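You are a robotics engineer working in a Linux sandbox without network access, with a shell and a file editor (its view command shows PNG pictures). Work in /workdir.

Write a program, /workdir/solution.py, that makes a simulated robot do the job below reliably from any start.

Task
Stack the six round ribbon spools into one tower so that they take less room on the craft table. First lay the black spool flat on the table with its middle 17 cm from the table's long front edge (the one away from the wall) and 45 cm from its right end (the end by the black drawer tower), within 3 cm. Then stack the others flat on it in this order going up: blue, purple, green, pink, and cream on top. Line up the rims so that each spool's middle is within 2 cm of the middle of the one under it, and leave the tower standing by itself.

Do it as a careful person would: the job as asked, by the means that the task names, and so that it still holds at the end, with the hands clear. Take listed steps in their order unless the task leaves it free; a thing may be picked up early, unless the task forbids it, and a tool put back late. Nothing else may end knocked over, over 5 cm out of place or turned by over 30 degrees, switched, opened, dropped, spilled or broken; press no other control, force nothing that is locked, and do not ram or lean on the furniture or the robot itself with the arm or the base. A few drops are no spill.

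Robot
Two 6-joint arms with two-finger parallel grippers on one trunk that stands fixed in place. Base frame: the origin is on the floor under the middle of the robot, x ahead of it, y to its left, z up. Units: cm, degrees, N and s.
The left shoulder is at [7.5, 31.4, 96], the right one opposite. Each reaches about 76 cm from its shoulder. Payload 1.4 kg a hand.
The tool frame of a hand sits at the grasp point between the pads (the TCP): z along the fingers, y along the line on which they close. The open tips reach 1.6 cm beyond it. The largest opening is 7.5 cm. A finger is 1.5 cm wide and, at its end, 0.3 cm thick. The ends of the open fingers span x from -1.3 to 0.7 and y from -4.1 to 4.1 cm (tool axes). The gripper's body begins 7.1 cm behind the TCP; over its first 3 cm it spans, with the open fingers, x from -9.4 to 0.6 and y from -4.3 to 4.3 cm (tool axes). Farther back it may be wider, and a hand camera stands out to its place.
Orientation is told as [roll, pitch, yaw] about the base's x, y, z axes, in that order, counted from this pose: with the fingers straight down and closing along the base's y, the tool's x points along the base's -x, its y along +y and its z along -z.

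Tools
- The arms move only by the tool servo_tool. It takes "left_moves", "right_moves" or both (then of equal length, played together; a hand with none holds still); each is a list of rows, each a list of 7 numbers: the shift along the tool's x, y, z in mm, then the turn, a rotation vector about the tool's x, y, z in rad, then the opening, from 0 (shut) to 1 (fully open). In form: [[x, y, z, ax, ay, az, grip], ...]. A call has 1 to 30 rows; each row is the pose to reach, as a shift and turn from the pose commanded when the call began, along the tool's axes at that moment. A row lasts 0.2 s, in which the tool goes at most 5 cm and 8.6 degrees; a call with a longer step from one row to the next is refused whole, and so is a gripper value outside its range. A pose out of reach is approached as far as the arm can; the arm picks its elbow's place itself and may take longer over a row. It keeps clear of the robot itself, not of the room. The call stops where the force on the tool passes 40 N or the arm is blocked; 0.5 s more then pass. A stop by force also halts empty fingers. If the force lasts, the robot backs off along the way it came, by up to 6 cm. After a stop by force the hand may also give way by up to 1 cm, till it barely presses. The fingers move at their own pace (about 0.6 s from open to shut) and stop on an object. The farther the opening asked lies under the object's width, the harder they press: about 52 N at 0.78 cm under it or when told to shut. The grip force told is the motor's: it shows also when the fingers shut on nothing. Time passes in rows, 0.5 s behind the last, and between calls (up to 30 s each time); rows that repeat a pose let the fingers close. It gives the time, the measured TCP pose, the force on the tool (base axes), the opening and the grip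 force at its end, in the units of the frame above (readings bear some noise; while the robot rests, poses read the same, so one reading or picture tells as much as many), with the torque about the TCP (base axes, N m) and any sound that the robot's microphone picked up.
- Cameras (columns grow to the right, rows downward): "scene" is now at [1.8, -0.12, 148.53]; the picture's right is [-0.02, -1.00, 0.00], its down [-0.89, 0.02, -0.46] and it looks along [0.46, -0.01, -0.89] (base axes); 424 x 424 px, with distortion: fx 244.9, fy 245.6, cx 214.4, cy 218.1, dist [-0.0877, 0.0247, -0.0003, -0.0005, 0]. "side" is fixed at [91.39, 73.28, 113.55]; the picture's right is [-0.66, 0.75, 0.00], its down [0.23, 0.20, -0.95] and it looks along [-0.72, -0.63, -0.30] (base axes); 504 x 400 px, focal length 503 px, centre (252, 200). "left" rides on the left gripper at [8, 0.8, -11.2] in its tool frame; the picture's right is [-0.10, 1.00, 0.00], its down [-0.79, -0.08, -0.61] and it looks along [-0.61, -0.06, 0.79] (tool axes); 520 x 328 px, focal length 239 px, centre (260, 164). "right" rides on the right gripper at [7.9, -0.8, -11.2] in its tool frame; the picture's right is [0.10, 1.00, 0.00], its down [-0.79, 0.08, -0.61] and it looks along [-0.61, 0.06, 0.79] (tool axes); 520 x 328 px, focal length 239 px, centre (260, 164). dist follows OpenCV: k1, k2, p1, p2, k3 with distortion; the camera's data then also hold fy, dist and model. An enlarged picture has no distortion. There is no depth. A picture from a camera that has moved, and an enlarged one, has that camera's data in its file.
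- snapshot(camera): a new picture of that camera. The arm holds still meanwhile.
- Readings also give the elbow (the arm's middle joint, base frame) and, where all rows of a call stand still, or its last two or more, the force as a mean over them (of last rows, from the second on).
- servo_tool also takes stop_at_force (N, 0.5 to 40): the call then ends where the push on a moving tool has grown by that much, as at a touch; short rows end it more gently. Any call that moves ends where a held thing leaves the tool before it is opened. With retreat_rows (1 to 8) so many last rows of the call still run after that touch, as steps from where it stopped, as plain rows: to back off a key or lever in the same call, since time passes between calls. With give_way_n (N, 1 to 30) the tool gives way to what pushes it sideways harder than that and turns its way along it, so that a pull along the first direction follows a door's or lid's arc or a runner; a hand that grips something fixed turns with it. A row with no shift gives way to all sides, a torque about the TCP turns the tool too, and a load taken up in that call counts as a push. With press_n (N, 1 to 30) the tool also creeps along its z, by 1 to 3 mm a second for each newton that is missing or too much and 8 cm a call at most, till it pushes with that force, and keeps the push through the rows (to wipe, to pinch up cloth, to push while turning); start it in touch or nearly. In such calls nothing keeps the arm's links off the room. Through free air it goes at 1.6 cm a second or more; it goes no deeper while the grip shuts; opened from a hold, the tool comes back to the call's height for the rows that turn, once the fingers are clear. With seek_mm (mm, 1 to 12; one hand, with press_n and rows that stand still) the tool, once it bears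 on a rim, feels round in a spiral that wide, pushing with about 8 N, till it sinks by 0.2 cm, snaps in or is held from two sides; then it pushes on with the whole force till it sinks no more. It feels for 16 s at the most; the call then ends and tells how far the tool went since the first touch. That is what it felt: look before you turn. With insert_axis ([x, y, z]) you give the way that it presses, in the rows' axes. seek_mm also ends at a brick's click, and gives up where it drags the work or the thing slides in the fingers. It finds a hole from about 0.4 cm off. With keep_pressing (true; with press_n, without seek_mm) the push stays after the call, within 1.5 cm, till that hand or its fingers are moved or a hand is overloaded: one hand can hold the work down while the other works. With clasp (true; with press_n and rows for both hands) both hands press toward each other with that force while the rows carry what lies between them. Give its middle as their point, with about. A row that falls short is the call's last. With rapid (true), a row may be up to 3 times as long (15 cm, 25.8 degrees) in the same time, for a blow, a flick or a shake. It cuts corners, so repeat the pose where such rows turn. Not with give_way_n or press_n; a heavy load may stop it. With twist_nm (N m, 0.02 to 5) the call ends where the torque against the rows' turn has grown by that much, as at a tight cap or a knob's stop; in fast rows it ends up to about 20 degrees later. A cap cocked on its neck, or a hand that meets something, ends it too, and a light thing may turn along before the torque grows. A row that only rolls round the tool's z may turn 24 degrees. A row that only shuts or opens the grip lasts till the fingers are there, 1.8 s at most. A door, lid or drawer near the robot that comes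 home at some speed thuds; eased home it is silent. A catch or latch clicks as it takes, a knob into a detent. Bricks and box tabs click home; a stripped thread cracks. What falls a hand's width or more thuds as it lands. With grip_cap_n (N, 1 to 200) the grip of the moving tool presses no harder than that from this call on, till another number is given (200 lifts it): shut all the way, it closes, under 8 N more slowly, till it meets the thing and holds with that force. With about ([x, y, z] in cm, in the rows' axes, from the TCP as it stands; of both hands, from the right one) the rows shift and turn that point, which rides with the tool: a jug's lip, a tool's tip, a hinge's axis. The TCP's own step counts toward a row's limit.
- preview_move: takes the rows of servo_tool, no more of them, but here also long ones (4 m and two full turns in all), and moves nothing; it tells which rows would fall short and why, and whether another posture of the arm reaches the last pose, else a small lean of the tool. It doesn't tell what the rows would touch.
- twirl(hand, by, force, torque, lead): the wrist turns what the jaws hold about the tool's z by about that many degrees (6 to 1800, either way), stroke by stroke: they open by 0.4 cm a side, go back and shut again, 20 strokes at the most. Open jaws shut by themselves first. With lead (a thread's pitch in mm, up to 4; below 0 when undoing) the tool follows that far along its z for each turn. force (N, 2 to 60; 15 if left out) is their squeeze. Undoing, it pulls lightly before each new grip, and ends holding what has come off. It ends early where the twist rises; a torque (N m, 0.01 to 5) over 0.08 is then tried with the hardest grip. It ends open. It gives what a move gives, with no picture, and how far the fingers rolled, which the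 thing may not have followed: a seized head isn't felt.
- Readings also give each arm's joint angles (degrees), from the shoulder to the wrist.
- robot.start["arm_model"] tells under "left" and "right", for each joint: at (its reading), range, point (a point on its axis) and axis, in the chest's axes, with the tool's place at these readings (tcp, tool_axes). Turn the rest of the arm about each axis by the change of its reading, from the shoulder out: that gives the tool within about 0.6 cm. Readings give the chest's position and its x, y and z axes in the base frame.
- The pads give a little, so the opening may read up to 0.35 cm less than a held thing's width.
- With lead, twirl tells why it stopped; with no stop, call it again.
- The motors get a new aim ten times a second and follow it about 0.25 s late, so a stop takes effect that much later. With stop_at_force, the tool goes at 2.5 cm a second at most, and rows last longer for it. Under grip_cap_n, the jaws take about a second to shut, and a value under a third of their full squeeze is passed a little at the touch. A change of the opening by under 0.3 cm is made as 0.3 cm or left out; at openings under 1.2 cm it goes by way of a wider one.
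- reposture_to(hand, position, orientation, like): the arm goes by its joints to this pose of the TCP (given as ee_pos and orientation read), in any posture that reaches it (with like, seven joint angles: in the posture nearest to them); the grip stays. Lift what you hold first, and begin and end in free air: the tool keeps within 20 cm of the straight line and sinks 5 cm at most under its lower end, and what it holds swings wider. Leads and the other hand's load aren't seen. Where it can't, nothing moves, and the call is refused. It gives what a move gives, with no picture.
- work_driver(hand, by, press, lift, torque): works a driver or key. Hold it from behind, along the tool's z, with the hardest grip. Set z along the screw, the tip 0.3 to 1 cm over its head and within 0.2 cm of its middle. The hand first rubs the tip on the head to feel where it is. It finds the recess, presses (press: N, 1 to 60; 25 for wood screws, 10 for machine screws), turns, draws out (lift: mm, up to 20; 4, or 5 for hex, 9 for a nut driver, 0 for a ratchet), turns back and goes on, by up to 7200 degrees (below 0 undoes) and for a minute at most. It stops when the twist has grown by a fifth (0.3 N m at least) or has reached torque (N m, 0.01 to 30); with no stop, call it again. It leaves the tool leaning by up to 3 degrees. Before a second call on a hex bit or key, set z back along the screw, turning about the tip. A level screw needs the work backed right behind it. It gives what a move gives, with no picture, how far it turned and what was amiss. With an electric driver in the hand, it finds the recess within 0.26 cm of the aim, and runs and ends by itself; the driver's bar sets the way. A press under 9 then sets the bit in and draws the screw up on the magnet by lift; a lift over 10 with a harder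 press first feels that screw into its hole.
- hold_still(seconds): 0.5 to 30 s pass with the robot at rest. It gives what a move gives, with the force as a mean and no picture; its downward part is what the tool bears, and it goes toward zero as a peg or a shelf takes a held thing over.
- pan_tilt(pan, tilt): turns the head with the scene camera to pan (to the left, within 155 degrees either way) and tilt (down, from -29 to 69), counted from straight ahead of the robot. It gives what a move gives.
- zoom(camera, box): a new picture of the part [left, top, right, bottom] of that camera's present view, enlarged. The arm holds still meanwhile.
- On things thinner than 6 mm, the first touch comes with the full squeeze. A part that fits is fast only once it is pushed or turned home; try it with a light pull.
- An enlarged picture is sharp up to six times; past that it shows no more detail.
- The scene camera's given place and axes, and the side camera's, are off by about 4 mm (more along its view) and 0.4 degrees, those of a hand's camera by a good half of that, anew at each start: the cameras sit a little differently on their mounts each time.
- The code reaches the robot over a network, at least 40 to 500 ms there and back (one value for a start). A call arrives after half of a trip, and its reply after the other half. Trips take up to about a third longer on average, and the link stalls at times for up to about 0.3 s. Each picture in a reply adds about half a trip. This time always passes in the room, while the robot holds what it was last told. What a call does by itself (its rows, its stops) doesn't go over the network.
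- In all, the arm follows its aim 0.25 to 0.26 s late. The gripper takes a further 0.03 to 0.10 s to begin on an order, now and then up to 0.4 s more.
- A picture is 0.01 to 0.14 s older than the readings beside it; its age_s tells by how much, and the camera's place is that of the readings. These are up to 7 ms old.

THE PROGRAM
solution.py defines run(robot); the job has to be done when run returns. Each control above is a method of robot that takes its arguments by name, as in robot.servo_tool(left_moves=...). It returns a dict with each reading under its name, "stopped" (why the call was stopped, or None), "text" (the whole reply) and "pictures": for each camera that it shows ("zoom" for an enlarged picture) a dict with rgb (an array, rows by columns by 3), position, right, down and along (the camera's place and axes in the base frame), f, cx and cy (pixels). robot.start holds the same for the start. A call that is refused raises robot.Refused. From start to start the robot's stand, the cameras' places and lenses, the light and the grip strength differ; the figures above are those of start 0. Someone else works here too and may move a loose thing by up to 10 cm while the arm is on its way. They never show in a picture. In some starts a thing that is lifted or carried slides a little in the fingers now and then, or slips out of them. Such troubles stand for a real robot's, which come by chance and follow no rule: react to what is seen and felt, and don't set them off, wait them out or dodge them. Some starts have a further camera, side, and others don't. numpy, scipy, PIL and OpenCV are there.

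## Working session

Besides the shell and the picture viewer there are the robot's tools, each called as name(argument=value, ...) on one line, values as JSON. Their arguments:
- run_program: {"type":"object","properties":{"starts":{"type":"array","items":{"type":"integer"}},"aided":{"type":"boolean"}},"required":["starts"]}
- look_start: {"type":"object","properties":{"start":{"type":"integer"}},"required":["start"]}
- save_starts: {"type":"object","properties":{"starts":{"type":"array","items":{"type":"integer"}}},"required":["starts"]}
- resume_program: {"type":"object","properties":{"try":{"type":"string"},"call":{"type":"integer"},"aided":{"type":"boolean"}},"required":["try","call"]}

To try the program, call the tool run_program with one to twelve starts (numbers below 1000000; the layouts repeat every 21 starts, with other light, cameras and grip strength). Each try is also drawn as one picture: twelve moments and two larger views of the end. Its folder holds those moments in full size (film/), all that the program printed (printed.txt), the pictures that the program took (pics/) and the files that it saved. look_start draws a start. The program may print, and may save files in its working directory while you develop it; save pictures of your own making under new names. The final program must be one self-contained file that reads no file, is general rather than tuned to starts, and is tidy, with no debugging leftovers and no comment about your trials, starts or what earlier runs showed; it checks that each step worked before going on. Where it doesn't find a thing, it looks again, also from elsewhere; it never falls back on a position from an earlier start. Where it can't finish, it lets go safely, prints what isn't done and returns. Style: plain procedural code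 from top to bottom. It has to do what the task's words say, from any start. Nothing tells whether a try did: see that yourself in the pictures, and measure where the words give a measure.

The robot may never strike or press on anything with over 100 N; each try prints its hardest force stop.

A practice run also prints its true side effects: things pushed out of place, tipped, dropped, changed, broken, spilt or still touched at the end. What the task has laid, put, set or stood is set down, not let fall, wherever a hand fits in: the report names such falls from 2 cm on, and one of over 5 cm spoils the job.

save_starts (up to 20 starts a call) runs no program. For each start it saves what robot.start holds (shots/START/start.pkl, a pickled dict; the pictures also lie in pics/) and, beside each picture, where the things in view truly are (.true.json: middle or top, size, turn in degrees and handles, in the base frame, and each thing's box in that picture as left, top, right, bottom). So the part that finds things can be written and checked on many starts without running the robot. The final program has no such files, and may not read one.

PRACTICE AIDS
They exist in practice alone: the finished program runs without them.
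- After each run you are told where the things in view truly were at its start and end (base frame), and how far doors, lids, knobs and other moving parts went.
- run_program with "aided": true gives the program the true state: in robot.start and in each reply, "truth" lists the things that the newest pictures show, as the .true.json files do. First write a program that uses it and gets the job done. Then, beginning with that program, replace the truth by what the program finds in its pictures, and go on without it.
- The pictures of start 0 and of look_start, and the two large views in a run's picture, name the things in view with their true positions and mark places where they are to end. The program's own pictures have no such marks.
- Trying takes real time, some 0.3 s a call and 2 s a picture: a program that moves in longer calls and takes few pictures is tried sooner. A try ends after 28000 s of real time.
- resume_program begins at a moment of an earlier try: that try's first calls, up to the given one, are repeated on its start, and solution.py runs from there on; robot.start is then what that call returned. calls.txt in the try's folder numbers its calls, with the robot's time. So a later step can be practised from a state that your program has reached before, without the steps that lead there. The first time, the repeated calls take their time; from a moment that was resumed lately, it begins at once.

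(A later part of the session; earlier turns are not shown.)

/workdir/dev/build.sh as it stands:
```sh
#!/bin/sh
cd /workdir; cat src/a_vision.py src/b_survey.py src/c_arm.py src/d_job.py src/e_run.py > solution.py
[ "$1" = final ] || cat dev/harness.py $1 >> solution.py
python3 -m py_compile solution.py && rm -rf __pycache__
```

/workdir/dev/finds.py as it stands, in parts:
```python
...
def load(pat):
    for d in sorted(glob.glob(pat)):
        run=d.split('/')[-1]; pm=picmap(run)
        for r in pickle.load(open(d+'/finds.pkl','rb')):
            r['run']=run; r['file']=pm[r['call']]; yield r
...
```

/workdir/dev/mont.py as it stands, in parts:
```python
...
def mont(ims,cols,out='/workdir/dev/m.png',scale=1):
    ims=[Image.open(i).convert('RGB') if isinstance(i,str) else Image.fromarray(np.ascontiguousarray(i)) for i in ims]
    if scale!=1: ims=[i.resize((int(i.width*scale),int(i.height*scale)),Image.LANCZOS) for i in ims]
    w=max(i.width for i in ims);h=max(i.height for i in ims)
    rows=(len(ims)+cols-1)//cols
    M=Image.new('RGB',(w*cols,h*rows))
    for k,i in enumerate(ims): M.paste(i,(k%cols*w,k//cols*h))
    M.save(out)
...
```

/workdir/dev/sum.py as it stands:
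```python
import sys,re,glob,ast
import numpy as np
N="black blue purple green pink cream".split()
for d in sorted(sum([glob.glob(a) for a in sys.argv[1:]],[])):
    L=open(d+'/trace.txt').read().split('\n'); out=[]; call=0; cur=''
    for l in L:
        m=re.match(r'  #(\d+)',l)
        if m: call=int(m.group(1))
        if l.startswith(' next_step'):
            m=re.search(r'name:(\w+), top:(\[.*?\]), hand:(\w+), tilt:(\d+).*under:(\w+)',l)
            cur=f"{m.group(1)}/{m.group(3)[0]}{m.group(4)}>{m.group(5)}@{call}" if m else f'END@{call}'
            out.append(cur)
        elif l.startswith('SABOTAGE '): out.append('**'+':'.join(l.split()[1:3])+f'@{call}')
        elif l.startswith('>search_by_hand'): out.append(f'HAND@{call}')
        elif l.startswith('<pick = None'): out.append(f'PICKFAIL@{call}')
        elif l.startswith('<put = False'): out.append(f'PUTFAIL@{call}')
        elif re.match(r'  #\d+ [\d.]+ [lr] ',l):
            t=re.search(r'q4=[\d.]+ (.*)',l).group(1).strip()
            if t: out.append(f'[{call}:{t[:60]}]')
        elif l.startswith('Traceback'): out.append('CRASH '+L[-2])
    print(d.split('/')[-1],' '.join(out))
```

```bash
cd /workdir && python3 dev/sum.py 'runs/020*' | cut -c1-420; grep -n "SABOTAGE" runs/020_start1002/trace.txt; grep "truth" runs/020_start1002/trace.txt | uniq | cut -c1-230 | tail -22
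```

```text
020_start1000 **front:green@12 black/l24>None@32 **front:pink@57 PICKFAIL@62 blue/l24>black@66 purple/l24>blue@92 green/r28>purple@116 **front:cream@138 pink/l24>green@156 cream/l24>pink@181
020_start1002 **front:green@12 black/l24>None@30 **front:green@54 PICKFAIL@58 blue/l24>black@62 purple/l24>blue@87 **front:green@109 [123:['heard: thud']] HAND@142 HAND@145 END@148
020_start1009 **front:green@12 black/l24>None@31 **front:pink@56 PICKFAIL@61 blue/l24>black@65 **front:green@90 purple/l24>blue@109 green/r28>purple@133 pink/l24>green@155 cream/l24>pink@181
020_start55 black/l24>None@12 **front:green@38 blue/l24>black@58 **front:green@82 purple/l24>blue@102 green/r28>purple@127 **front:pink@150 pink/l24>green@171 cream/l24>pink@196
020_start57 **front:green@12 black/l24>None@30 blue/l24>black@54 **front:green@79 purple/l24>blue@98 green/r24>purple@123 **front:cream@144 pink/l24>green@163 cream/l12>pink@189
36:SABOTAGE front green [ 32.89 -24.57  76.9 ] 12
76:SABOTAGED 28
148:SABOTAGE front green [ 34.26 -19.54  76.9 ] 54
165:SABOTAGED 60
299:SABOTAGE front green [ 34.15 -39.2   76.9 ] 109
339:SABOTAGED 125
     truth [([47.0, 19.0, 75.9], 0), ([47.0, -5.0, 75.9], 0), ([34.0, 7.0, 75.9], 0), ([38.0, -17.0, 75.9], 0), ([36.0, -5.0, 75.9], 0), ([36.0, 19.0, 75.9], 0)]
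     truth [([47.0, 19.0, 75.9], 0), ([47.0, -5.0, 75.9], 0), ([34.0, 7.0, 75.9], 0), ([32.5, -24.7, 75.9], 0), ([36.0, -5.0, 75.9], 0), ([36.0, 19.0, 75.9], 0)]
     truth [([44.5, 7.0, 80.0], 1), ([47.0, -5.0, 75.9], 0), ([34.0, 7.0, 75.9], 0), ([32.5, -24.7, 75.9], 0), ([36.0, -5.0, 75.9], 0), ([36.0, 19.0, 75.9], 0)]
     truth [([44.4, 6.9, 77.0], 1), ([47.0, -5.0, 75.9], 0), ([34.0, 7.0, 75.9], 0), ([32.5, -24.7, 75.9], 0), ([36.0, -5.0, 75.9], 0), ([36.0, 19.0, 75.9], 0)]
     truth [([44.5, 6.9, 75.9], 0), ([47.0, -5.0, 75.9], 0), ([34.0, 7.0, 75.9], 0), ([32.5, -24.7, 75.9], 0), ([36.0, -5.0, 75.9], 0), ([36.0, 19.0, 75.9], 0)]
     truth [([44.5, 6.9, 75.9], 0), ([47.0, -5.0, 75.9], 0), ([34.0, 7.0, 75.9], 0), ([33.9, -31.1, 75.9], 0), ([36.0, -5.0, 75.9], 0), ([36.0, 19.0, 75.9], 0)]
     truth [([44.5, 6.9, 75.9], 0), ([44.4, 6.7, 82.4], 0), ([34.0, 7.0, 75.9], 0), ([33.9, -31.1, 75.9], 0), ([36.0, -5.0, 75.9], 0), ([36.0, 19.0, 75.9], 0)]
     truth [([44.5, 6.9, 75.9], 0), ([44.5, 7.0, 78.7], 2), ([34.0, 7.0, 75.9], 0), ([33.9, -31.1, 75.9], 0), ([36.0, -5.0, 75.9], 0), ([36.0, 19.0, 75.9], 0)]
     truth [([44.5, 6.9, 75.9], 0), ([44.7, 6.9, 77.7], 0), ([34.0, 7.0, 75.9], 0), ([33.9, -31.1, 75.9], 0), ([36.0, -5.0, 75.9], 0), ([36.0, 19.0, 75.9], 0)]
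     truth [([44.5, 6.9, 75.9], 0), ([44.7, 6.9, 77.7], 0), ([44.6, 6.8, 83.9], 0), ([33.9, -31.1, 75.9], 0), ([36.0, -5.0, 75.9], 0), ([36.0, 19.0, 75.9], 0)]
     truth [([44.5, 6.9, 75.9], 0), ([44.7, 6.9, 77.7], 0), ([44.8, 6.8, 80.9], 1), ([33.9, -31.1, 75.9], 0), ([36.0, -5.0, 75.9], 0), ([36.0, 19.0, 75.9], 0)]
     truth [([44.5, 6.9, 75.9], 0), ([44.7, 6.9, 77.7], 0), ([44.7, 7.1, 79.5], 0), ([33.9, -31.1, 75.9], 0), ([36.0, -5.0, 75.9], 0), ([36.0, 19.0, 75.9], 0)]
     truth [([44.5, 6.9, 75.9], 0), ([44.7, 6.9, 77.7], 0), ([44.7, 7.1, 79.5], 0), ([33.7, -42.4, 0.9], 0), ([36.0, -5.0, 75.9], 0), ([36.0, 19.0, 75.9], 0)]
```

```bash
cd /workdir && dev/build.sh final && cp solution.py dev/final_v2.py && awk 'length>120' solution.py | wc -l; grep -c "harness\|fuzz\|truth\|open(" solution.py; md5sum solution.py
```

```text
0
0
899f5b720f56a701c4634fc5c6dc83b2  solution.py
```

run_program(starts=[2000,2001,2002,2003,2004,2005,2006,2007,2008,2009,2010,2011])

```text
start 2000: the program ran to its end; ended at 245 s after 161 calls; force stops 0; side effects: none; picture: runs/021_start2000/film.png
truly, at the start (base frame, cm): ribbon spool middle [52.0, 19.0, 75.9], turned -90.0 degrees; craft table front strip top [46.5, 50.0, 75.0], turned -90.0 degrees; ribbon spool middle [52.0, -5.0, 75.9], turned -90.0 degrees; ribbon spool middle [39.0, 7.0, 75.9], turned -90.0 degrees; ribbon spool middle [43.0, -17.0, 75.9], turned -90.0 degrees; ribbon spool middle [41.0, -5.0, 75.9], turned -90.0 degrees; ribbon spool middle [41.0, 19.0, 75.9], turned -90.0 degrees; pencil middle [62.5, -27.0, 75.4], turned -87.0 degrees; bone folder middle [64.5, -8.3, 75.2], turned 82.0 degrees; paper glue bottle middle [68.0, 5.0, 80.6], turned 80.0 degrees; eraser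 middle [75.0, -8.5, 75.6], turned -70.0 degrees; rose picture panel middle [70.1, 60.0, 75.3], turned -165.0 degrees
truly, at the end (base frame, cm): ribbon spool middle [49.6, 7.0, 75.9], turned -106.0 degrees; craft table front strip top [46.5, 50.0, 75.0], turned -90.0 degrees; ribbon spool middle [49.8, 7.2, 77.7], turned -81.0 degrees; ribbon spool middle [49.7, 7.4, 79.5], turned -83.0 degrees; ribbon spool middle [49.9, 7.6, 81.3], turned -69.0 degrees; ribbon spool middle [49.8, 7.6, 83.1], turned -73.0 degrees; ribbon spool middle [49.8, 7.5, 84.9], turned -100.0 degrees
truly, parts that move: glue gun switch slides from 0 (shut) to 7 (open) mm: 0 at the start, 0 to 0 on the way, 0 at the end; glue gun trigger slides from 0 (shut) to 12 (open) mm: -0 at the start, -0 to -0 on the way, -0 at the end
The tower stands.

start 2001: the program ran to its end; ended at 250 s after 161 calls; force stops 0; side effects: none; picture: runs/021_start2001/film.png
truly, at the start (base frame, cm): ribbon spool middle [52.0, 24.0, 75.9], turned -90.0 degrees; craft table front strip top [46.5, 55.0, 75.0], turned -90.0 degrees; ribbon spool middle [52.0, 0.0, 75.9], turned -90.0 degrees; ribbon spool middle [39.0, 12.0, 75.9], turned -90.0 degrees; ribbon spool middle [43.0, -12.0, 75.9], turned -90.0 degrees; ribbon spool middle [41.0, 0.0, 75.9], turned -90.0 degrees; ribbon spool middle [41.0, 24.0, 75.9], turned -90.0 degrees; paper glue bottle middle [68.0, 10.0, 80.6], turned 80.0 degrees; bone folder middle [64.5, -3.3, 75.2], turned 82.0 degrees
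truly, at the end (base frame, cm): ribbon spool middle [49.4, 12.4, 75.9], turned -105.0 degrees; craft table front strip top [46.5, 55.0, 75.0], turned -90.0 degrees; ribbon spool middle [49.6, 12.6, 77.7], turned -79.0 degrees; ribbon spool middle [49.6, 12.6, 79.5], turned -83.0 degrees; ribbon spool middle [49.7, 12.8, 81.3], turned -64.0 degrees; ribbon spool middle [49.7, 12.9, 83.1], turned -71.0 degrees; ribbon spool middle [49.6, 12.8, 84.9], turned -102.0 degrees
truly, parts that move: glue gun trigger slides from 0 (shut) to 12 (open) mm: -0 at the start, -0 to -0 on the way, -0 at the end
The tower stands.

start 2002: the program ran to its end; ended at 208 s after 156 calls; force stops 0; side effects: none; picture: runs/021_start2002/film.png
truly, at the start (base frame, cm): ribbon spool middle [47.0, 19.0, 75.9], turned -90.0 degrees; craft table front strip top [41.5, 50.0, 75.0], turned -90.0 degrees; ribbon spool middle [47.0, -5.0, 75.9], turned -90.0 degrees; ribbon spool middle [34.0, 7.0, 75.9], turned -90.0 degrees; ribbon spool middle [38.0, -17.0, 75.9], turned -90.0 degrees; ribbon spool middle [36.0, -5.0, 75.9], turned -90.0 degrees; ribbon spool middle [36.0, 19.0, 75.9], turned -90.0 degrees; paper glue bottle middle [63.0, 5.0, 80.6], turned 80.0 degrees; bone folder middle [59.5, -8.3, 75.2], turned 82.0 degrees; pencil middle [57.5, -27.0, 75.4], turned -87.0 degrees; tacky glue bottle middle [72.0, 7.0, 81.5], turned 85.0 degrees
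truly, at the end (base frame, cm): ribbon spool middle [44.7, 7.3, 75.9], turned -106.0 degrees; craft table front strip top [41.5, 50.0, 75.0], turned -90.0 degrees; ribbon spool middle [44.7, 7.3, 77.7], turned -81.0 degrees; ribbon spool middle [44.9, 7.4, 79.5], turned -82.0 degrees; ribbon spool middle [44.7, 7.6, 81.3], turned -68.0 degrees; ribbon spool middle [44.7, 7.7, 83.1], turned -71.0 degrees; ribbon spool middle [44.5, 7.7, 84.9], turned -101.0 degrees; pencil middle [57.5, -27.0, 75.4], turned -87.0 degrees
The tower stands.

start 2003: the program ran to its end; ended at 207 s after 166 calls; force stops 0; side effects: none; picture: runs/021_start2003/film.png
truly, at the start (base frame, cm): ribbon spool middle [52.0, 19.0, 75.9], turned -90.0 degrees; craft table front strip top [46.5, 50.0, 75.0], turned -90.0 degrees; ribbon spool middle [52.0, -5.0, 75.9], turned -90.0 degrees; ribbon spool middle [39.0, 7.0, 75.9], turned -90.0 degrees; ribbon spool middle [43.0, -17.0, 75.9], turned -90.0 degrees; ribbon spool middle [41.0, -5.0, 75.9], turned -90.0 degrees; ribbon spool middle [41.0, 19.0, 75.9], turned -90.0 degrees; bone folder middle [64.5, -8.3, 75.2], turned 82.0 degrees; pencil middle [62.5, -27.0, 75.4], turned -87.0 degrees; paper glue bottle middle [68.0, 5.0, 80.6], turned 80.0 degrees
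truly, at the end (base frame, cm): ribbon spool middle [49.9, 7.3, 75.9], turned -106.0 degrees; craft table front strip top [46.5, 50.0, 75.0], turned -90.0 degrees; ribbon spool middle [49.8, 7.6, 77.7], turned -80.0 degrees; ribbon spool middle [49.7, 7.7, 79.5], turned -82.0 degrees; ribbon spool middle [49.6, 8.1, 81.3], turned -67.0 degrees; ribbon spool middle [49.4, 8.2, 83.1], turned -72.0 degrees; ribbon spool middle [49.3, 8.3, 84.9], turned -99.0 degrees
The tower stands.

start 2004: the program ran to its end; ended at 212 s after 159 calls; force stops 0; side effects: none; picture: runs/021_start2004/film.png
truly, at the start (base frame, cm): ribbon spool middle [52.0, 24.0, 75.9], turned -90.0 degrees; craft table front strip top [46.5, 55.0, 75.0], turned -90.0 degrees; ribbon spool middle [52.0, 0.0, 75.9], turned -90.0 degrees; ribbon spool middle [39.0, 12.0, 75.9], turned -90.0 degrees; ribbon spool middle [43.0, -12.0, 75.9], turned -90.0 degrees; ribbon spool middle [41.0, 0.0, 75.9], turned -90.0 degrees; ribbon spool middle [41.0, 24.0, 75.9], turned -90.0 degrees; bone folder middle [64.5, -3.3, 75.2], turned 82.0 degrees
truly, at the end (base frame, cm): ribbon spool middle [50.3, 12.4, 75.9], turned -105.0 degrees; craft table front strip top [46.5, 55.0, 75.0], turned -90.0 degrees; ribbon spool middle [50.4, 12.6, 77.7], turned -79.0 degrees; ribbon spool middle [50.4, 12.7, 79.5], turned -76.0 degrees; ribbon spool middle [50.3, 12.9, 81.3], turned -64.0 degrees; ribbon spool middle [50.3, 13.0, 83.1], turned -72.0 degrees; ribbon spool middle [50.2, 13.0, 84.9], turned -102.0 degrees
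The tower stands.

start 2005: the program ran to its end; ended at 222 s after 164 calls; force stops 0; side effects: none; picture: runs/021_start2005/film.png
truly, at the start (base frame, cm): ribbon spool middle [47.0, 19.0, 75.9], turned -90.0 degrees; craft table front strip top [41.5, 50.0, 75.0], turned -90.0 degrees; ribbon spool middle [47.0, -5.0, 75.9], turned -90.0 degrees; ribbon spool middle [34.0, 7.0, 75.9], turned -90.0 degrees; ribbon spool middle [38.0, -17.0, 75.9], turned -90.0 degrees; ribbon spool middle [36.0, -5.0, 75.9], turned -90.0 degrees; ribbon spool middle [36.0, 19.0, 75.9], turned -90.0 degrees; paper glue bottle middle [63.0, 5.0, 80.6], turned 80.0 degrees; bone folder middle [59.5, -8.3, 75.2], turned 82.0 degrees; tacky glue bottle middle [72.0, 7.0, 81.5], turned 85.0 degrees; medium pale pink paper rose middle [76.0, 31.6, 76.0], turned -117.0 degrees; pencil middle [57.5, -27.0, 75.4], turned -87.0 degrees; bag of pale pink roses middle [77.7, 30.8, 75.8]
truly, at the end (base frame, cm): ribbon spool middle [44.2, 7.5, 75.9], turned -108.0 degrees; craft table front strip top [41.5, 50.0, 75.0], turned -90.0 degrees; ribbon spool middle [44.4, 7.6, 77.7], turned -80.0 degrees; ribbon spool middle [44.5, 7.6, 79.5], turned -82.0 degrees; ribbon spool middle [44.6, 7.8, 81.3], turned -70.0 degrees; ribbon spool middle [44.5, 8.0, 83.1], turned -71.0 degrees; ribbon spool middle [44.4, 7.8, 84.9], turned -100.0 degrees; pencil middle [57.5, -27.0, 75.4], turned -87.0 degrees
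truly, parts that move: glue gun trigger slides from 0 (shut) to 12 (open) mm: -0 at the start, -0 to -0 on the way, -0 at the end
The tower stands.

start 2006: the program ran to its end; ended at 251 s after 163 calls; force stops 0; side effects: none; picture: runs/021_start2006/film.png
truly, at the start (base frame, cm): ribbon spool middle [52.0, 19.0, 75.9], turned -90.0 degrees; craft table front strip top [46.5, 50.0, 75.0], turned -90.0 degrees; ribbon spool middle [52.0, -5.0, 75.9], turned -90.0 degrees; ribbon spool middle [39.0, 7.0, 75.9], turned -90.0 degrees; ribbon spool middle [43.0, -17.0, 75.9], turned -90.0 degrees; ribbon spool middle [41.0, -5.0, 75.9], turned -90.0 degrees; ribbon spool middle [41.0, 19.0, 75.9], turned -90.0 degrees; bone folder middle [64.5, -8.3, 75.2], turned 82.0 degrees; pencil middle [62.5, -27.0, 75.4], turned -87.0 degrees; paper glue bottle middle [68.0, 5.0, 80.6], turned 80.0 degrees
truly, at the end (base frame, cm): ribbon spool middle [49.3, 7.2, 75.9], turned -104.0 degrees; craft table front strip top [46.5, 50.0, 75.0], turned -90.0 degrees; ribbon spool middle [49.5, 7.1, 77.7], turned -81.0 degrees; ribbon spool middle [49.3, 7.2, 79.5], turned -82.0 degrees; ribbon spool middle [49.4, 7.4, 81.3], turned -68.0 degrees; ribbon spool middle [49.5, 7.4, 83.1], turned -73.0 degrees; ribbon spool middle [49.3, 7.4, 84.9], turned -99.0 degrees
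truly, parts that move: glue gun switch slides from 0 (shut) to 7 (open) mm: 0 at the start, 0 to 0 on the way, 0 at the end
The tower stands.

start 2007: the program ran to its end; ended at 220 s after 164 calls; force stops 0; side effects: none; picture: runs/021_start2007/film.png
truly, at the start (base frame, cm): ribbon spool middle [52.0, 24.0, 75.9], turned -90.0 degrees; craft table front strip top [46.5, 55.0, 75.0], turned -90.0 degrees; ribbon spool middle [52.0, 0.0, 75.9], turned -90.0 degrees; ribbon spool middle [39.0, 12.0, 75.9], turned -90.0 degrees; ribbon spool middle [43.0, -12.0, 75.9], turned -90.0 degrees; ribbon spool middle [41.0, 0.0, 75.9], turned -90.0 degrees; ribbon spool middle [41.0, 24.0, 75.9], turned -90.0 degrees; bone folder middle [64.5, -3.3, 75.2], turned 82.0 degrees; pencil middle [62.5, -22.0, 75.4], turned -87.0 degrees; paper glue bottle middle [68.0, 10.0, 80.6], turned 80.0 degrees
truly, at the end (base frame, cm): ribbon spool middle [49.7, 11.7, 75.9], turned -105.0 degrees; craft table front strip top [46.5, 55.0, 75.0], turned -90.0 degrees; ribbon spool middle [49.9, 11.8, 77.7], turned -79.0 degrees; ribbon spool middle [49.8, 11.9, 79.5], turned -84.0 degrees; ribbon spool middle [49.9, 12.2, 81.3], turned -64.0 degrees; ribbon spool middle [49.9, 12.3, 83.1], turned -71.0 degrees; ribbon spool middle [49.6, 12.3, 84.9], turned -106.0 degrees
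The tower stands.

start 2008: the program ran to its end; ended at 271 s after 165 calls; force stops 0; side effects: none; picture: runs/021_start2008/film.png
truly, at the start (base frame, cm): ribbon spool middle [47.0, 19.0, 75.9], turned -90.0 degrees; craft table front strip top [41.5, 50.0, 75.0], turned -90.0 degrees; ribbon spool middle [47.0, -5.0, 75.9], turned -90.0 degrees; ribbon spool middle [34.0, 7.0, 75.9], turned -90.0 degrees; ribbon spool middle [38.0, -17.0, 75.9], turned -90.0 degrees; ribbon spool middle [36.0, -5.0, 75.9], turned -90.0 degrees; ribbon spool middle [36.0, 19.0, 75.9], turned -90.0 degrees; bone folder middle [59.5, -8.3, 75.2], turned 82.0 degrees; pencil middle [57.5, -27.0, 75.4], turned -87.0 degrees
truly, at the end (base frame, cm): ribbon spool middle [44.7, 7.1, 75.9], turned -95.0 degrees; craft table front strip top [41.5, 50.0, 75.0], turned -90.0 degrees; ribbon spool middle [44.7, 7.2, 77.7], turned -81.0 degrees; ribbon spool middle [44.8, 7.3, 79.5], turned -82.0 degrees; ribbon spool middle [44.9, 7.4, 81.3], turned -67.0 degrees; ribbon spool middle [44.9, 7.5, 83.1], turned -71.0 degrees; ribbon spool middle [44.9, 7.6, 84.9], turned -100.0 degrees; pencil middle [57.5, -27.0, 75.4], turned -87.0 degrees
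truly, parts that move: glue gun trigger slides from 0 (shut) to 12 (open) mm: -0 at the start, -0 to -0 on the way, -0 at the end
The tower stands.

start 2009: the program ran to its end; ended at 230 s after 168 calls; force stops 0; side effects: none; picture: runs/021_start2009/film.png
truly, at the start (base frame, cm): ribbon spool middle [52.0, 19.0, 75.9], turned -90.0 degrees; craft table front strip top [46.5, 50.0, 75.0], turned -90.0 degrees; ribbon spool middle [52.0, -5.0, 75.9], turned -90.0 degrees; ribbon spool middle [39.0, 7.0, 75.9], turned -90.0 degrees; ribbon spool middle [43.0, -17.0, 75.9], turned -90.0 degrees; ribbon spool middle [41.0, -5.0, 75.9], turned -90.0 degrees; ribbon spool middle [41.0, 19.0, 75.9], turned -90.0 degrees; bone folder middle [64.5, -8.3, 75.2], turned 82.0 degrees; pencil middle [62.5, -27.0, 75.4], turned -87.0 degrees; rose picture panel middle [70.1, 60.0, 75.3], turned -165.0 degrees; paper glue bottle middle [68.0, 5.0, 80.6], turned 80.0 degrees
truly, at the end (base frame, cm): ribbon spool middle [49.5, 7.0, 75.9], turned -101.0 degrees; craft table front strip top [46.5, 50.0, 75.0], turned -90.0 degrees; ribbon spool middle [49.3, 7.3, 77.7], turned -80.0 degrees; ribbon spool middle [49.0, 7.5, 79.5], turned -83.0 degrees; ribbon spool middle [48.9, 7.7, 81.3], turned -71.0 degrees; ribbon spool middle [49.0, 7.9, 83.1], turned -72.0 degrees; ribbon spool middle [49.0, 7.8, 84.9], turned -101.0 degrees
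truly, parts that move: glue gun switch slides from 0 (shut) to 7 (open) mm: 0 at the start, 0 to 0 on the way, 0 at the end
The tower stands.

start 2010: the program ran to its end; ended at 289 s after 166 calls; force stops 0; side effects: none; picture: runs/021_start2010/film.png
truly, at the start (base frame, cm): ribbon spool middle [47.0, 19.0, 75.9], turned -90.0 degrees; craft table front strip top [41.5, 50.0, 75.0], turned -90.0 degrees; ribbon spool middle [47.0, -5.0, 75.9], turned -90.0 degrees; ribbon spool middle [34.0, 7.0, 75.9], turned -90.0 degrees; ribbon spool middle [38.0, -17.0, 75.9], turned -90.0 degrees; ribbon spool middle [36.0, -5.0, 75.9], turned -90.0 degrees; ribbon spool middle [36.0, 19.0, 75.9], turned -90.0 degrees; bone folder middle [59.5, -8.3, 75.2], turned 82.0 degrees; pencil middle [57.5, -27.0, 75.4], turned -87.0 degrees; paper glue bottle middle [63.0, 5.0, 80.6], turned 80.0 degrees
truly, at the end (base frame, cm): ribbon spool middle [44.5, 7.1, 75.9], turned -96.0 degrees; craft table front strip top [41.5, 50.0, 75.0], turned -90.0 degrees; ribbon spool middle [44.6, 7.1, 77.7], turned -81.0 degrees; ribbon spool middle [44.6, 7.3, 79.5], turned -81.0 degrees; ribbon spool middle [44.8, 7.3, 81.3], turned -70.0 degrees; ribbon spool middle [44.7, 7.4, 83.1], turned -77.0 degrees; ribbon spool middle [44.6, 7.3, 84.9], turned -101.0 degrees; pencil middle [57.5, -27.0, 75.4], turned -87.0 degrees
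The tower stands.

start 2011: the program ran to its end; ended at 213 s after 158 calls; force stops 0; side effects: none; picture: runs/021_start2011/film.png
truly, at the start (base frame, cm): ribbon spool middle [52.0, 19.0, 75.9], turned -90.0 degrees; craft table front strip top [46.5, 50.0, 75.0], turned -90.0 degrees; ribbon spool middle [52.0, -5.0, 75.9], turned -90.0 degrees; ribbon spool middle [39.0, 7.0, 75.9], turned -90.0 degrees; ribbon spool middle [43.0, -17.0, 75.9], turned -90.0 degrees; ribbon spool middle [41.0, -5.0, 75.9], turned -90.0 degrees; ribbon spool middle [41.0, 19.0, 75.9], turned -90.0 degrees; rose picture panel middle [70.1, 60.0, 75.3], turned -165.0 degrees
truly, at the end (base frame, cm): ribbon spool middle [49.7, 7.5, 75.9], turned -106.0 degrees; craft table front strip top [46.5, 50.0, 75.0], turned -90.0 degrees; ribbon spool middle [49.5, 7.7, 77.7], turned -80.0 degrees; ribbon spool middle [49.5, 7.9, 79.5], turned -82.0 degrees; ribbon spool middle [49.6, 8.1, 81.3], turned -68.0 degrees; ribbon spool middle [49.4, 8.2, 83.1], turned -73.0 degrees; ribbon spool middle [49.2, 8.1, 84.9], turned -101.0 degrees
truly, parts that move: glue gun switch slides from 0 (shut) to 7 (open) mm: 0 at the start, 0 to 0 on the way, 0 at the end
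The tower stands.
```

```bash
cd /workdir && python3 - <<'E'
import glob,json,sys,numpy as np
sys.path.insert(0,'dev'); from mont import mont
ends=[];odd=[]
for d in sorted(glob.glob('runs/021_*')):
    fs=sorted([f for f in glob.glob(d+'/pics/*_zoom.json')],key=lambda f:int(f.split('/')[-1].split('_')[0]))
    seq=[];cur=[]
    for i,f in enumerate(fs):
        j=json.load(open(f))
        if j['position'][2]>125:
            if cur: seq.append(cur); cur=[]
        else: cur.append(i)
    print(d,[len(s) for s in seq])
    for s in seq:
        if len(s)<6: odd+=[fs[k].replace('.json','.png') for k in (s[0],s[-1])]; print('   short',[fs[k].split('/')[-1] for k in s])
    ends.append(fs[-1].replace('.json','.png'))
mont(ends,6,out='dev/m.png',scale=0.6); mont(odd,4,out='dev/m2.png',scale=0.7)
E
cmp solution.py runs/021_start2000/solution.py && echo same
```

```text
runs/021_start2000 [6, 6, 6, 6, 6, 6]
runs/021_start2001 [6, 6, 6, 6, 6, 6]
runs/021_start2002 [6, 6, 6, 6, 6, 6]
runs/021_start2003 [6, 6, 6, 6, 6, 6]
runs/021_start2004 [6, 6, 6, 6, 6, 6]
runs/021_start2005 [6, 6, 6, 6, 6, 6]
runs/021_start2006 [6, 6, 7, 6, 6, 6]
runs/021_start2007 [6, 6, 6, 6, 6, 6]
runs/021_start2008 [2, 6, 6, 6, 6, 6, 6]
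   short ['018_zoom.json', '021_zoom.json']
runs/021_start2009 [6, 6, 6, 2, 6, 6, 6]
   short ['105_zoom.json', '108_zoom.json']
runs/021_start2010 [2, 6, 6, 6, 6, 6, 6]
   short ['018_zoom.json', '020_zoom.json']
runs/021_start2011 [6, 6, 6, 6, 6, 6]
same
```

View /workdir/dev/m.png

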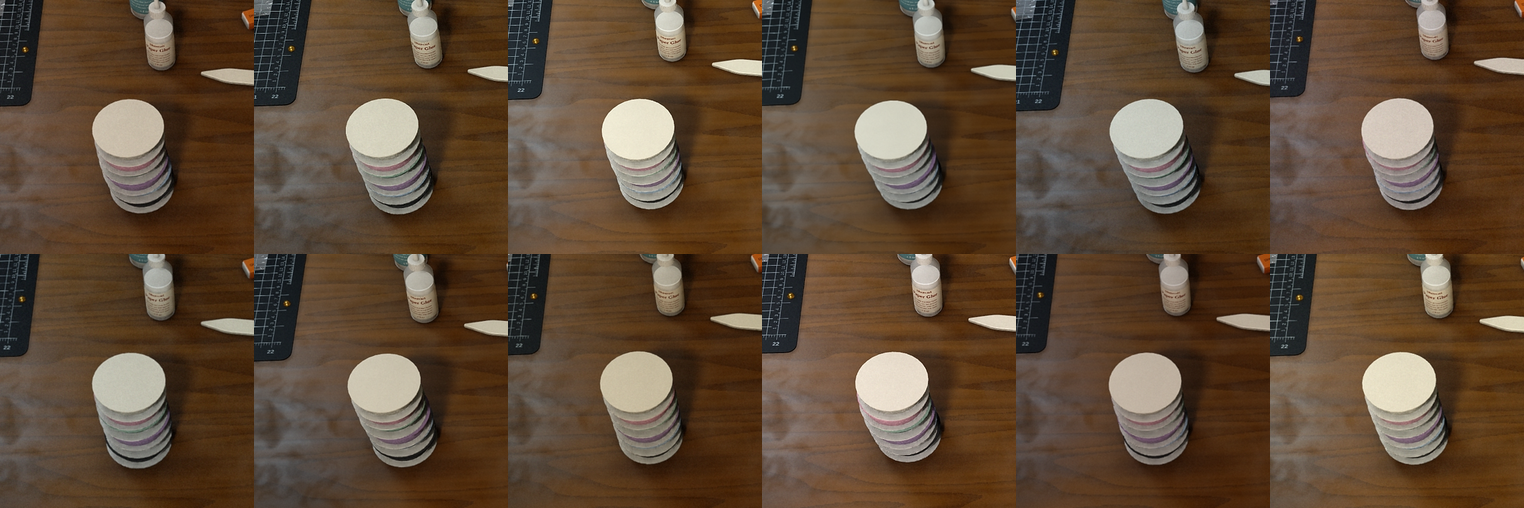

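View /workdir/dev/m2.png

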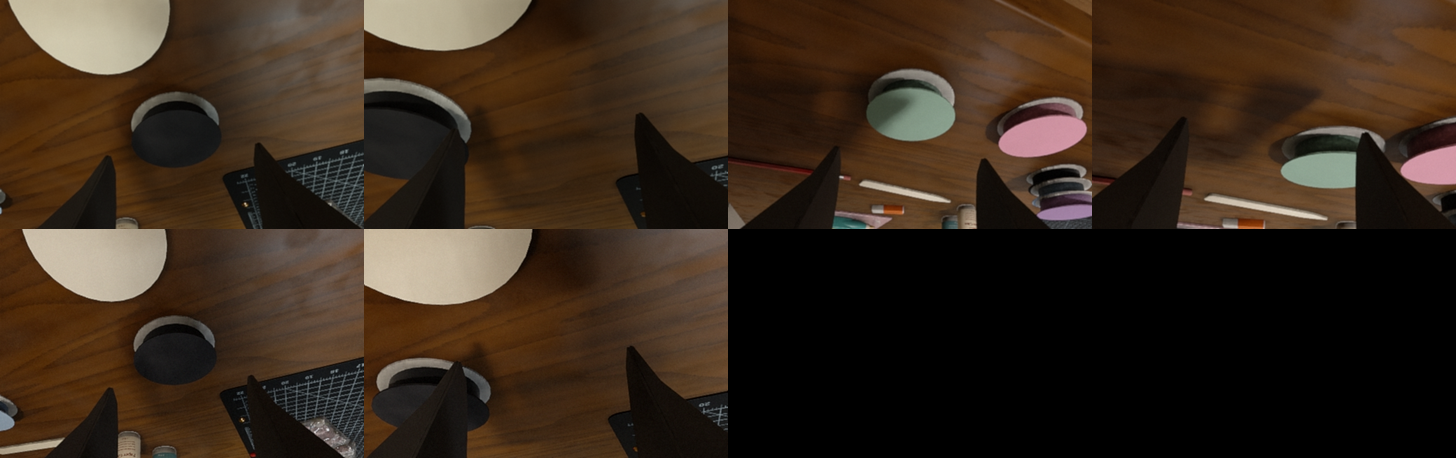

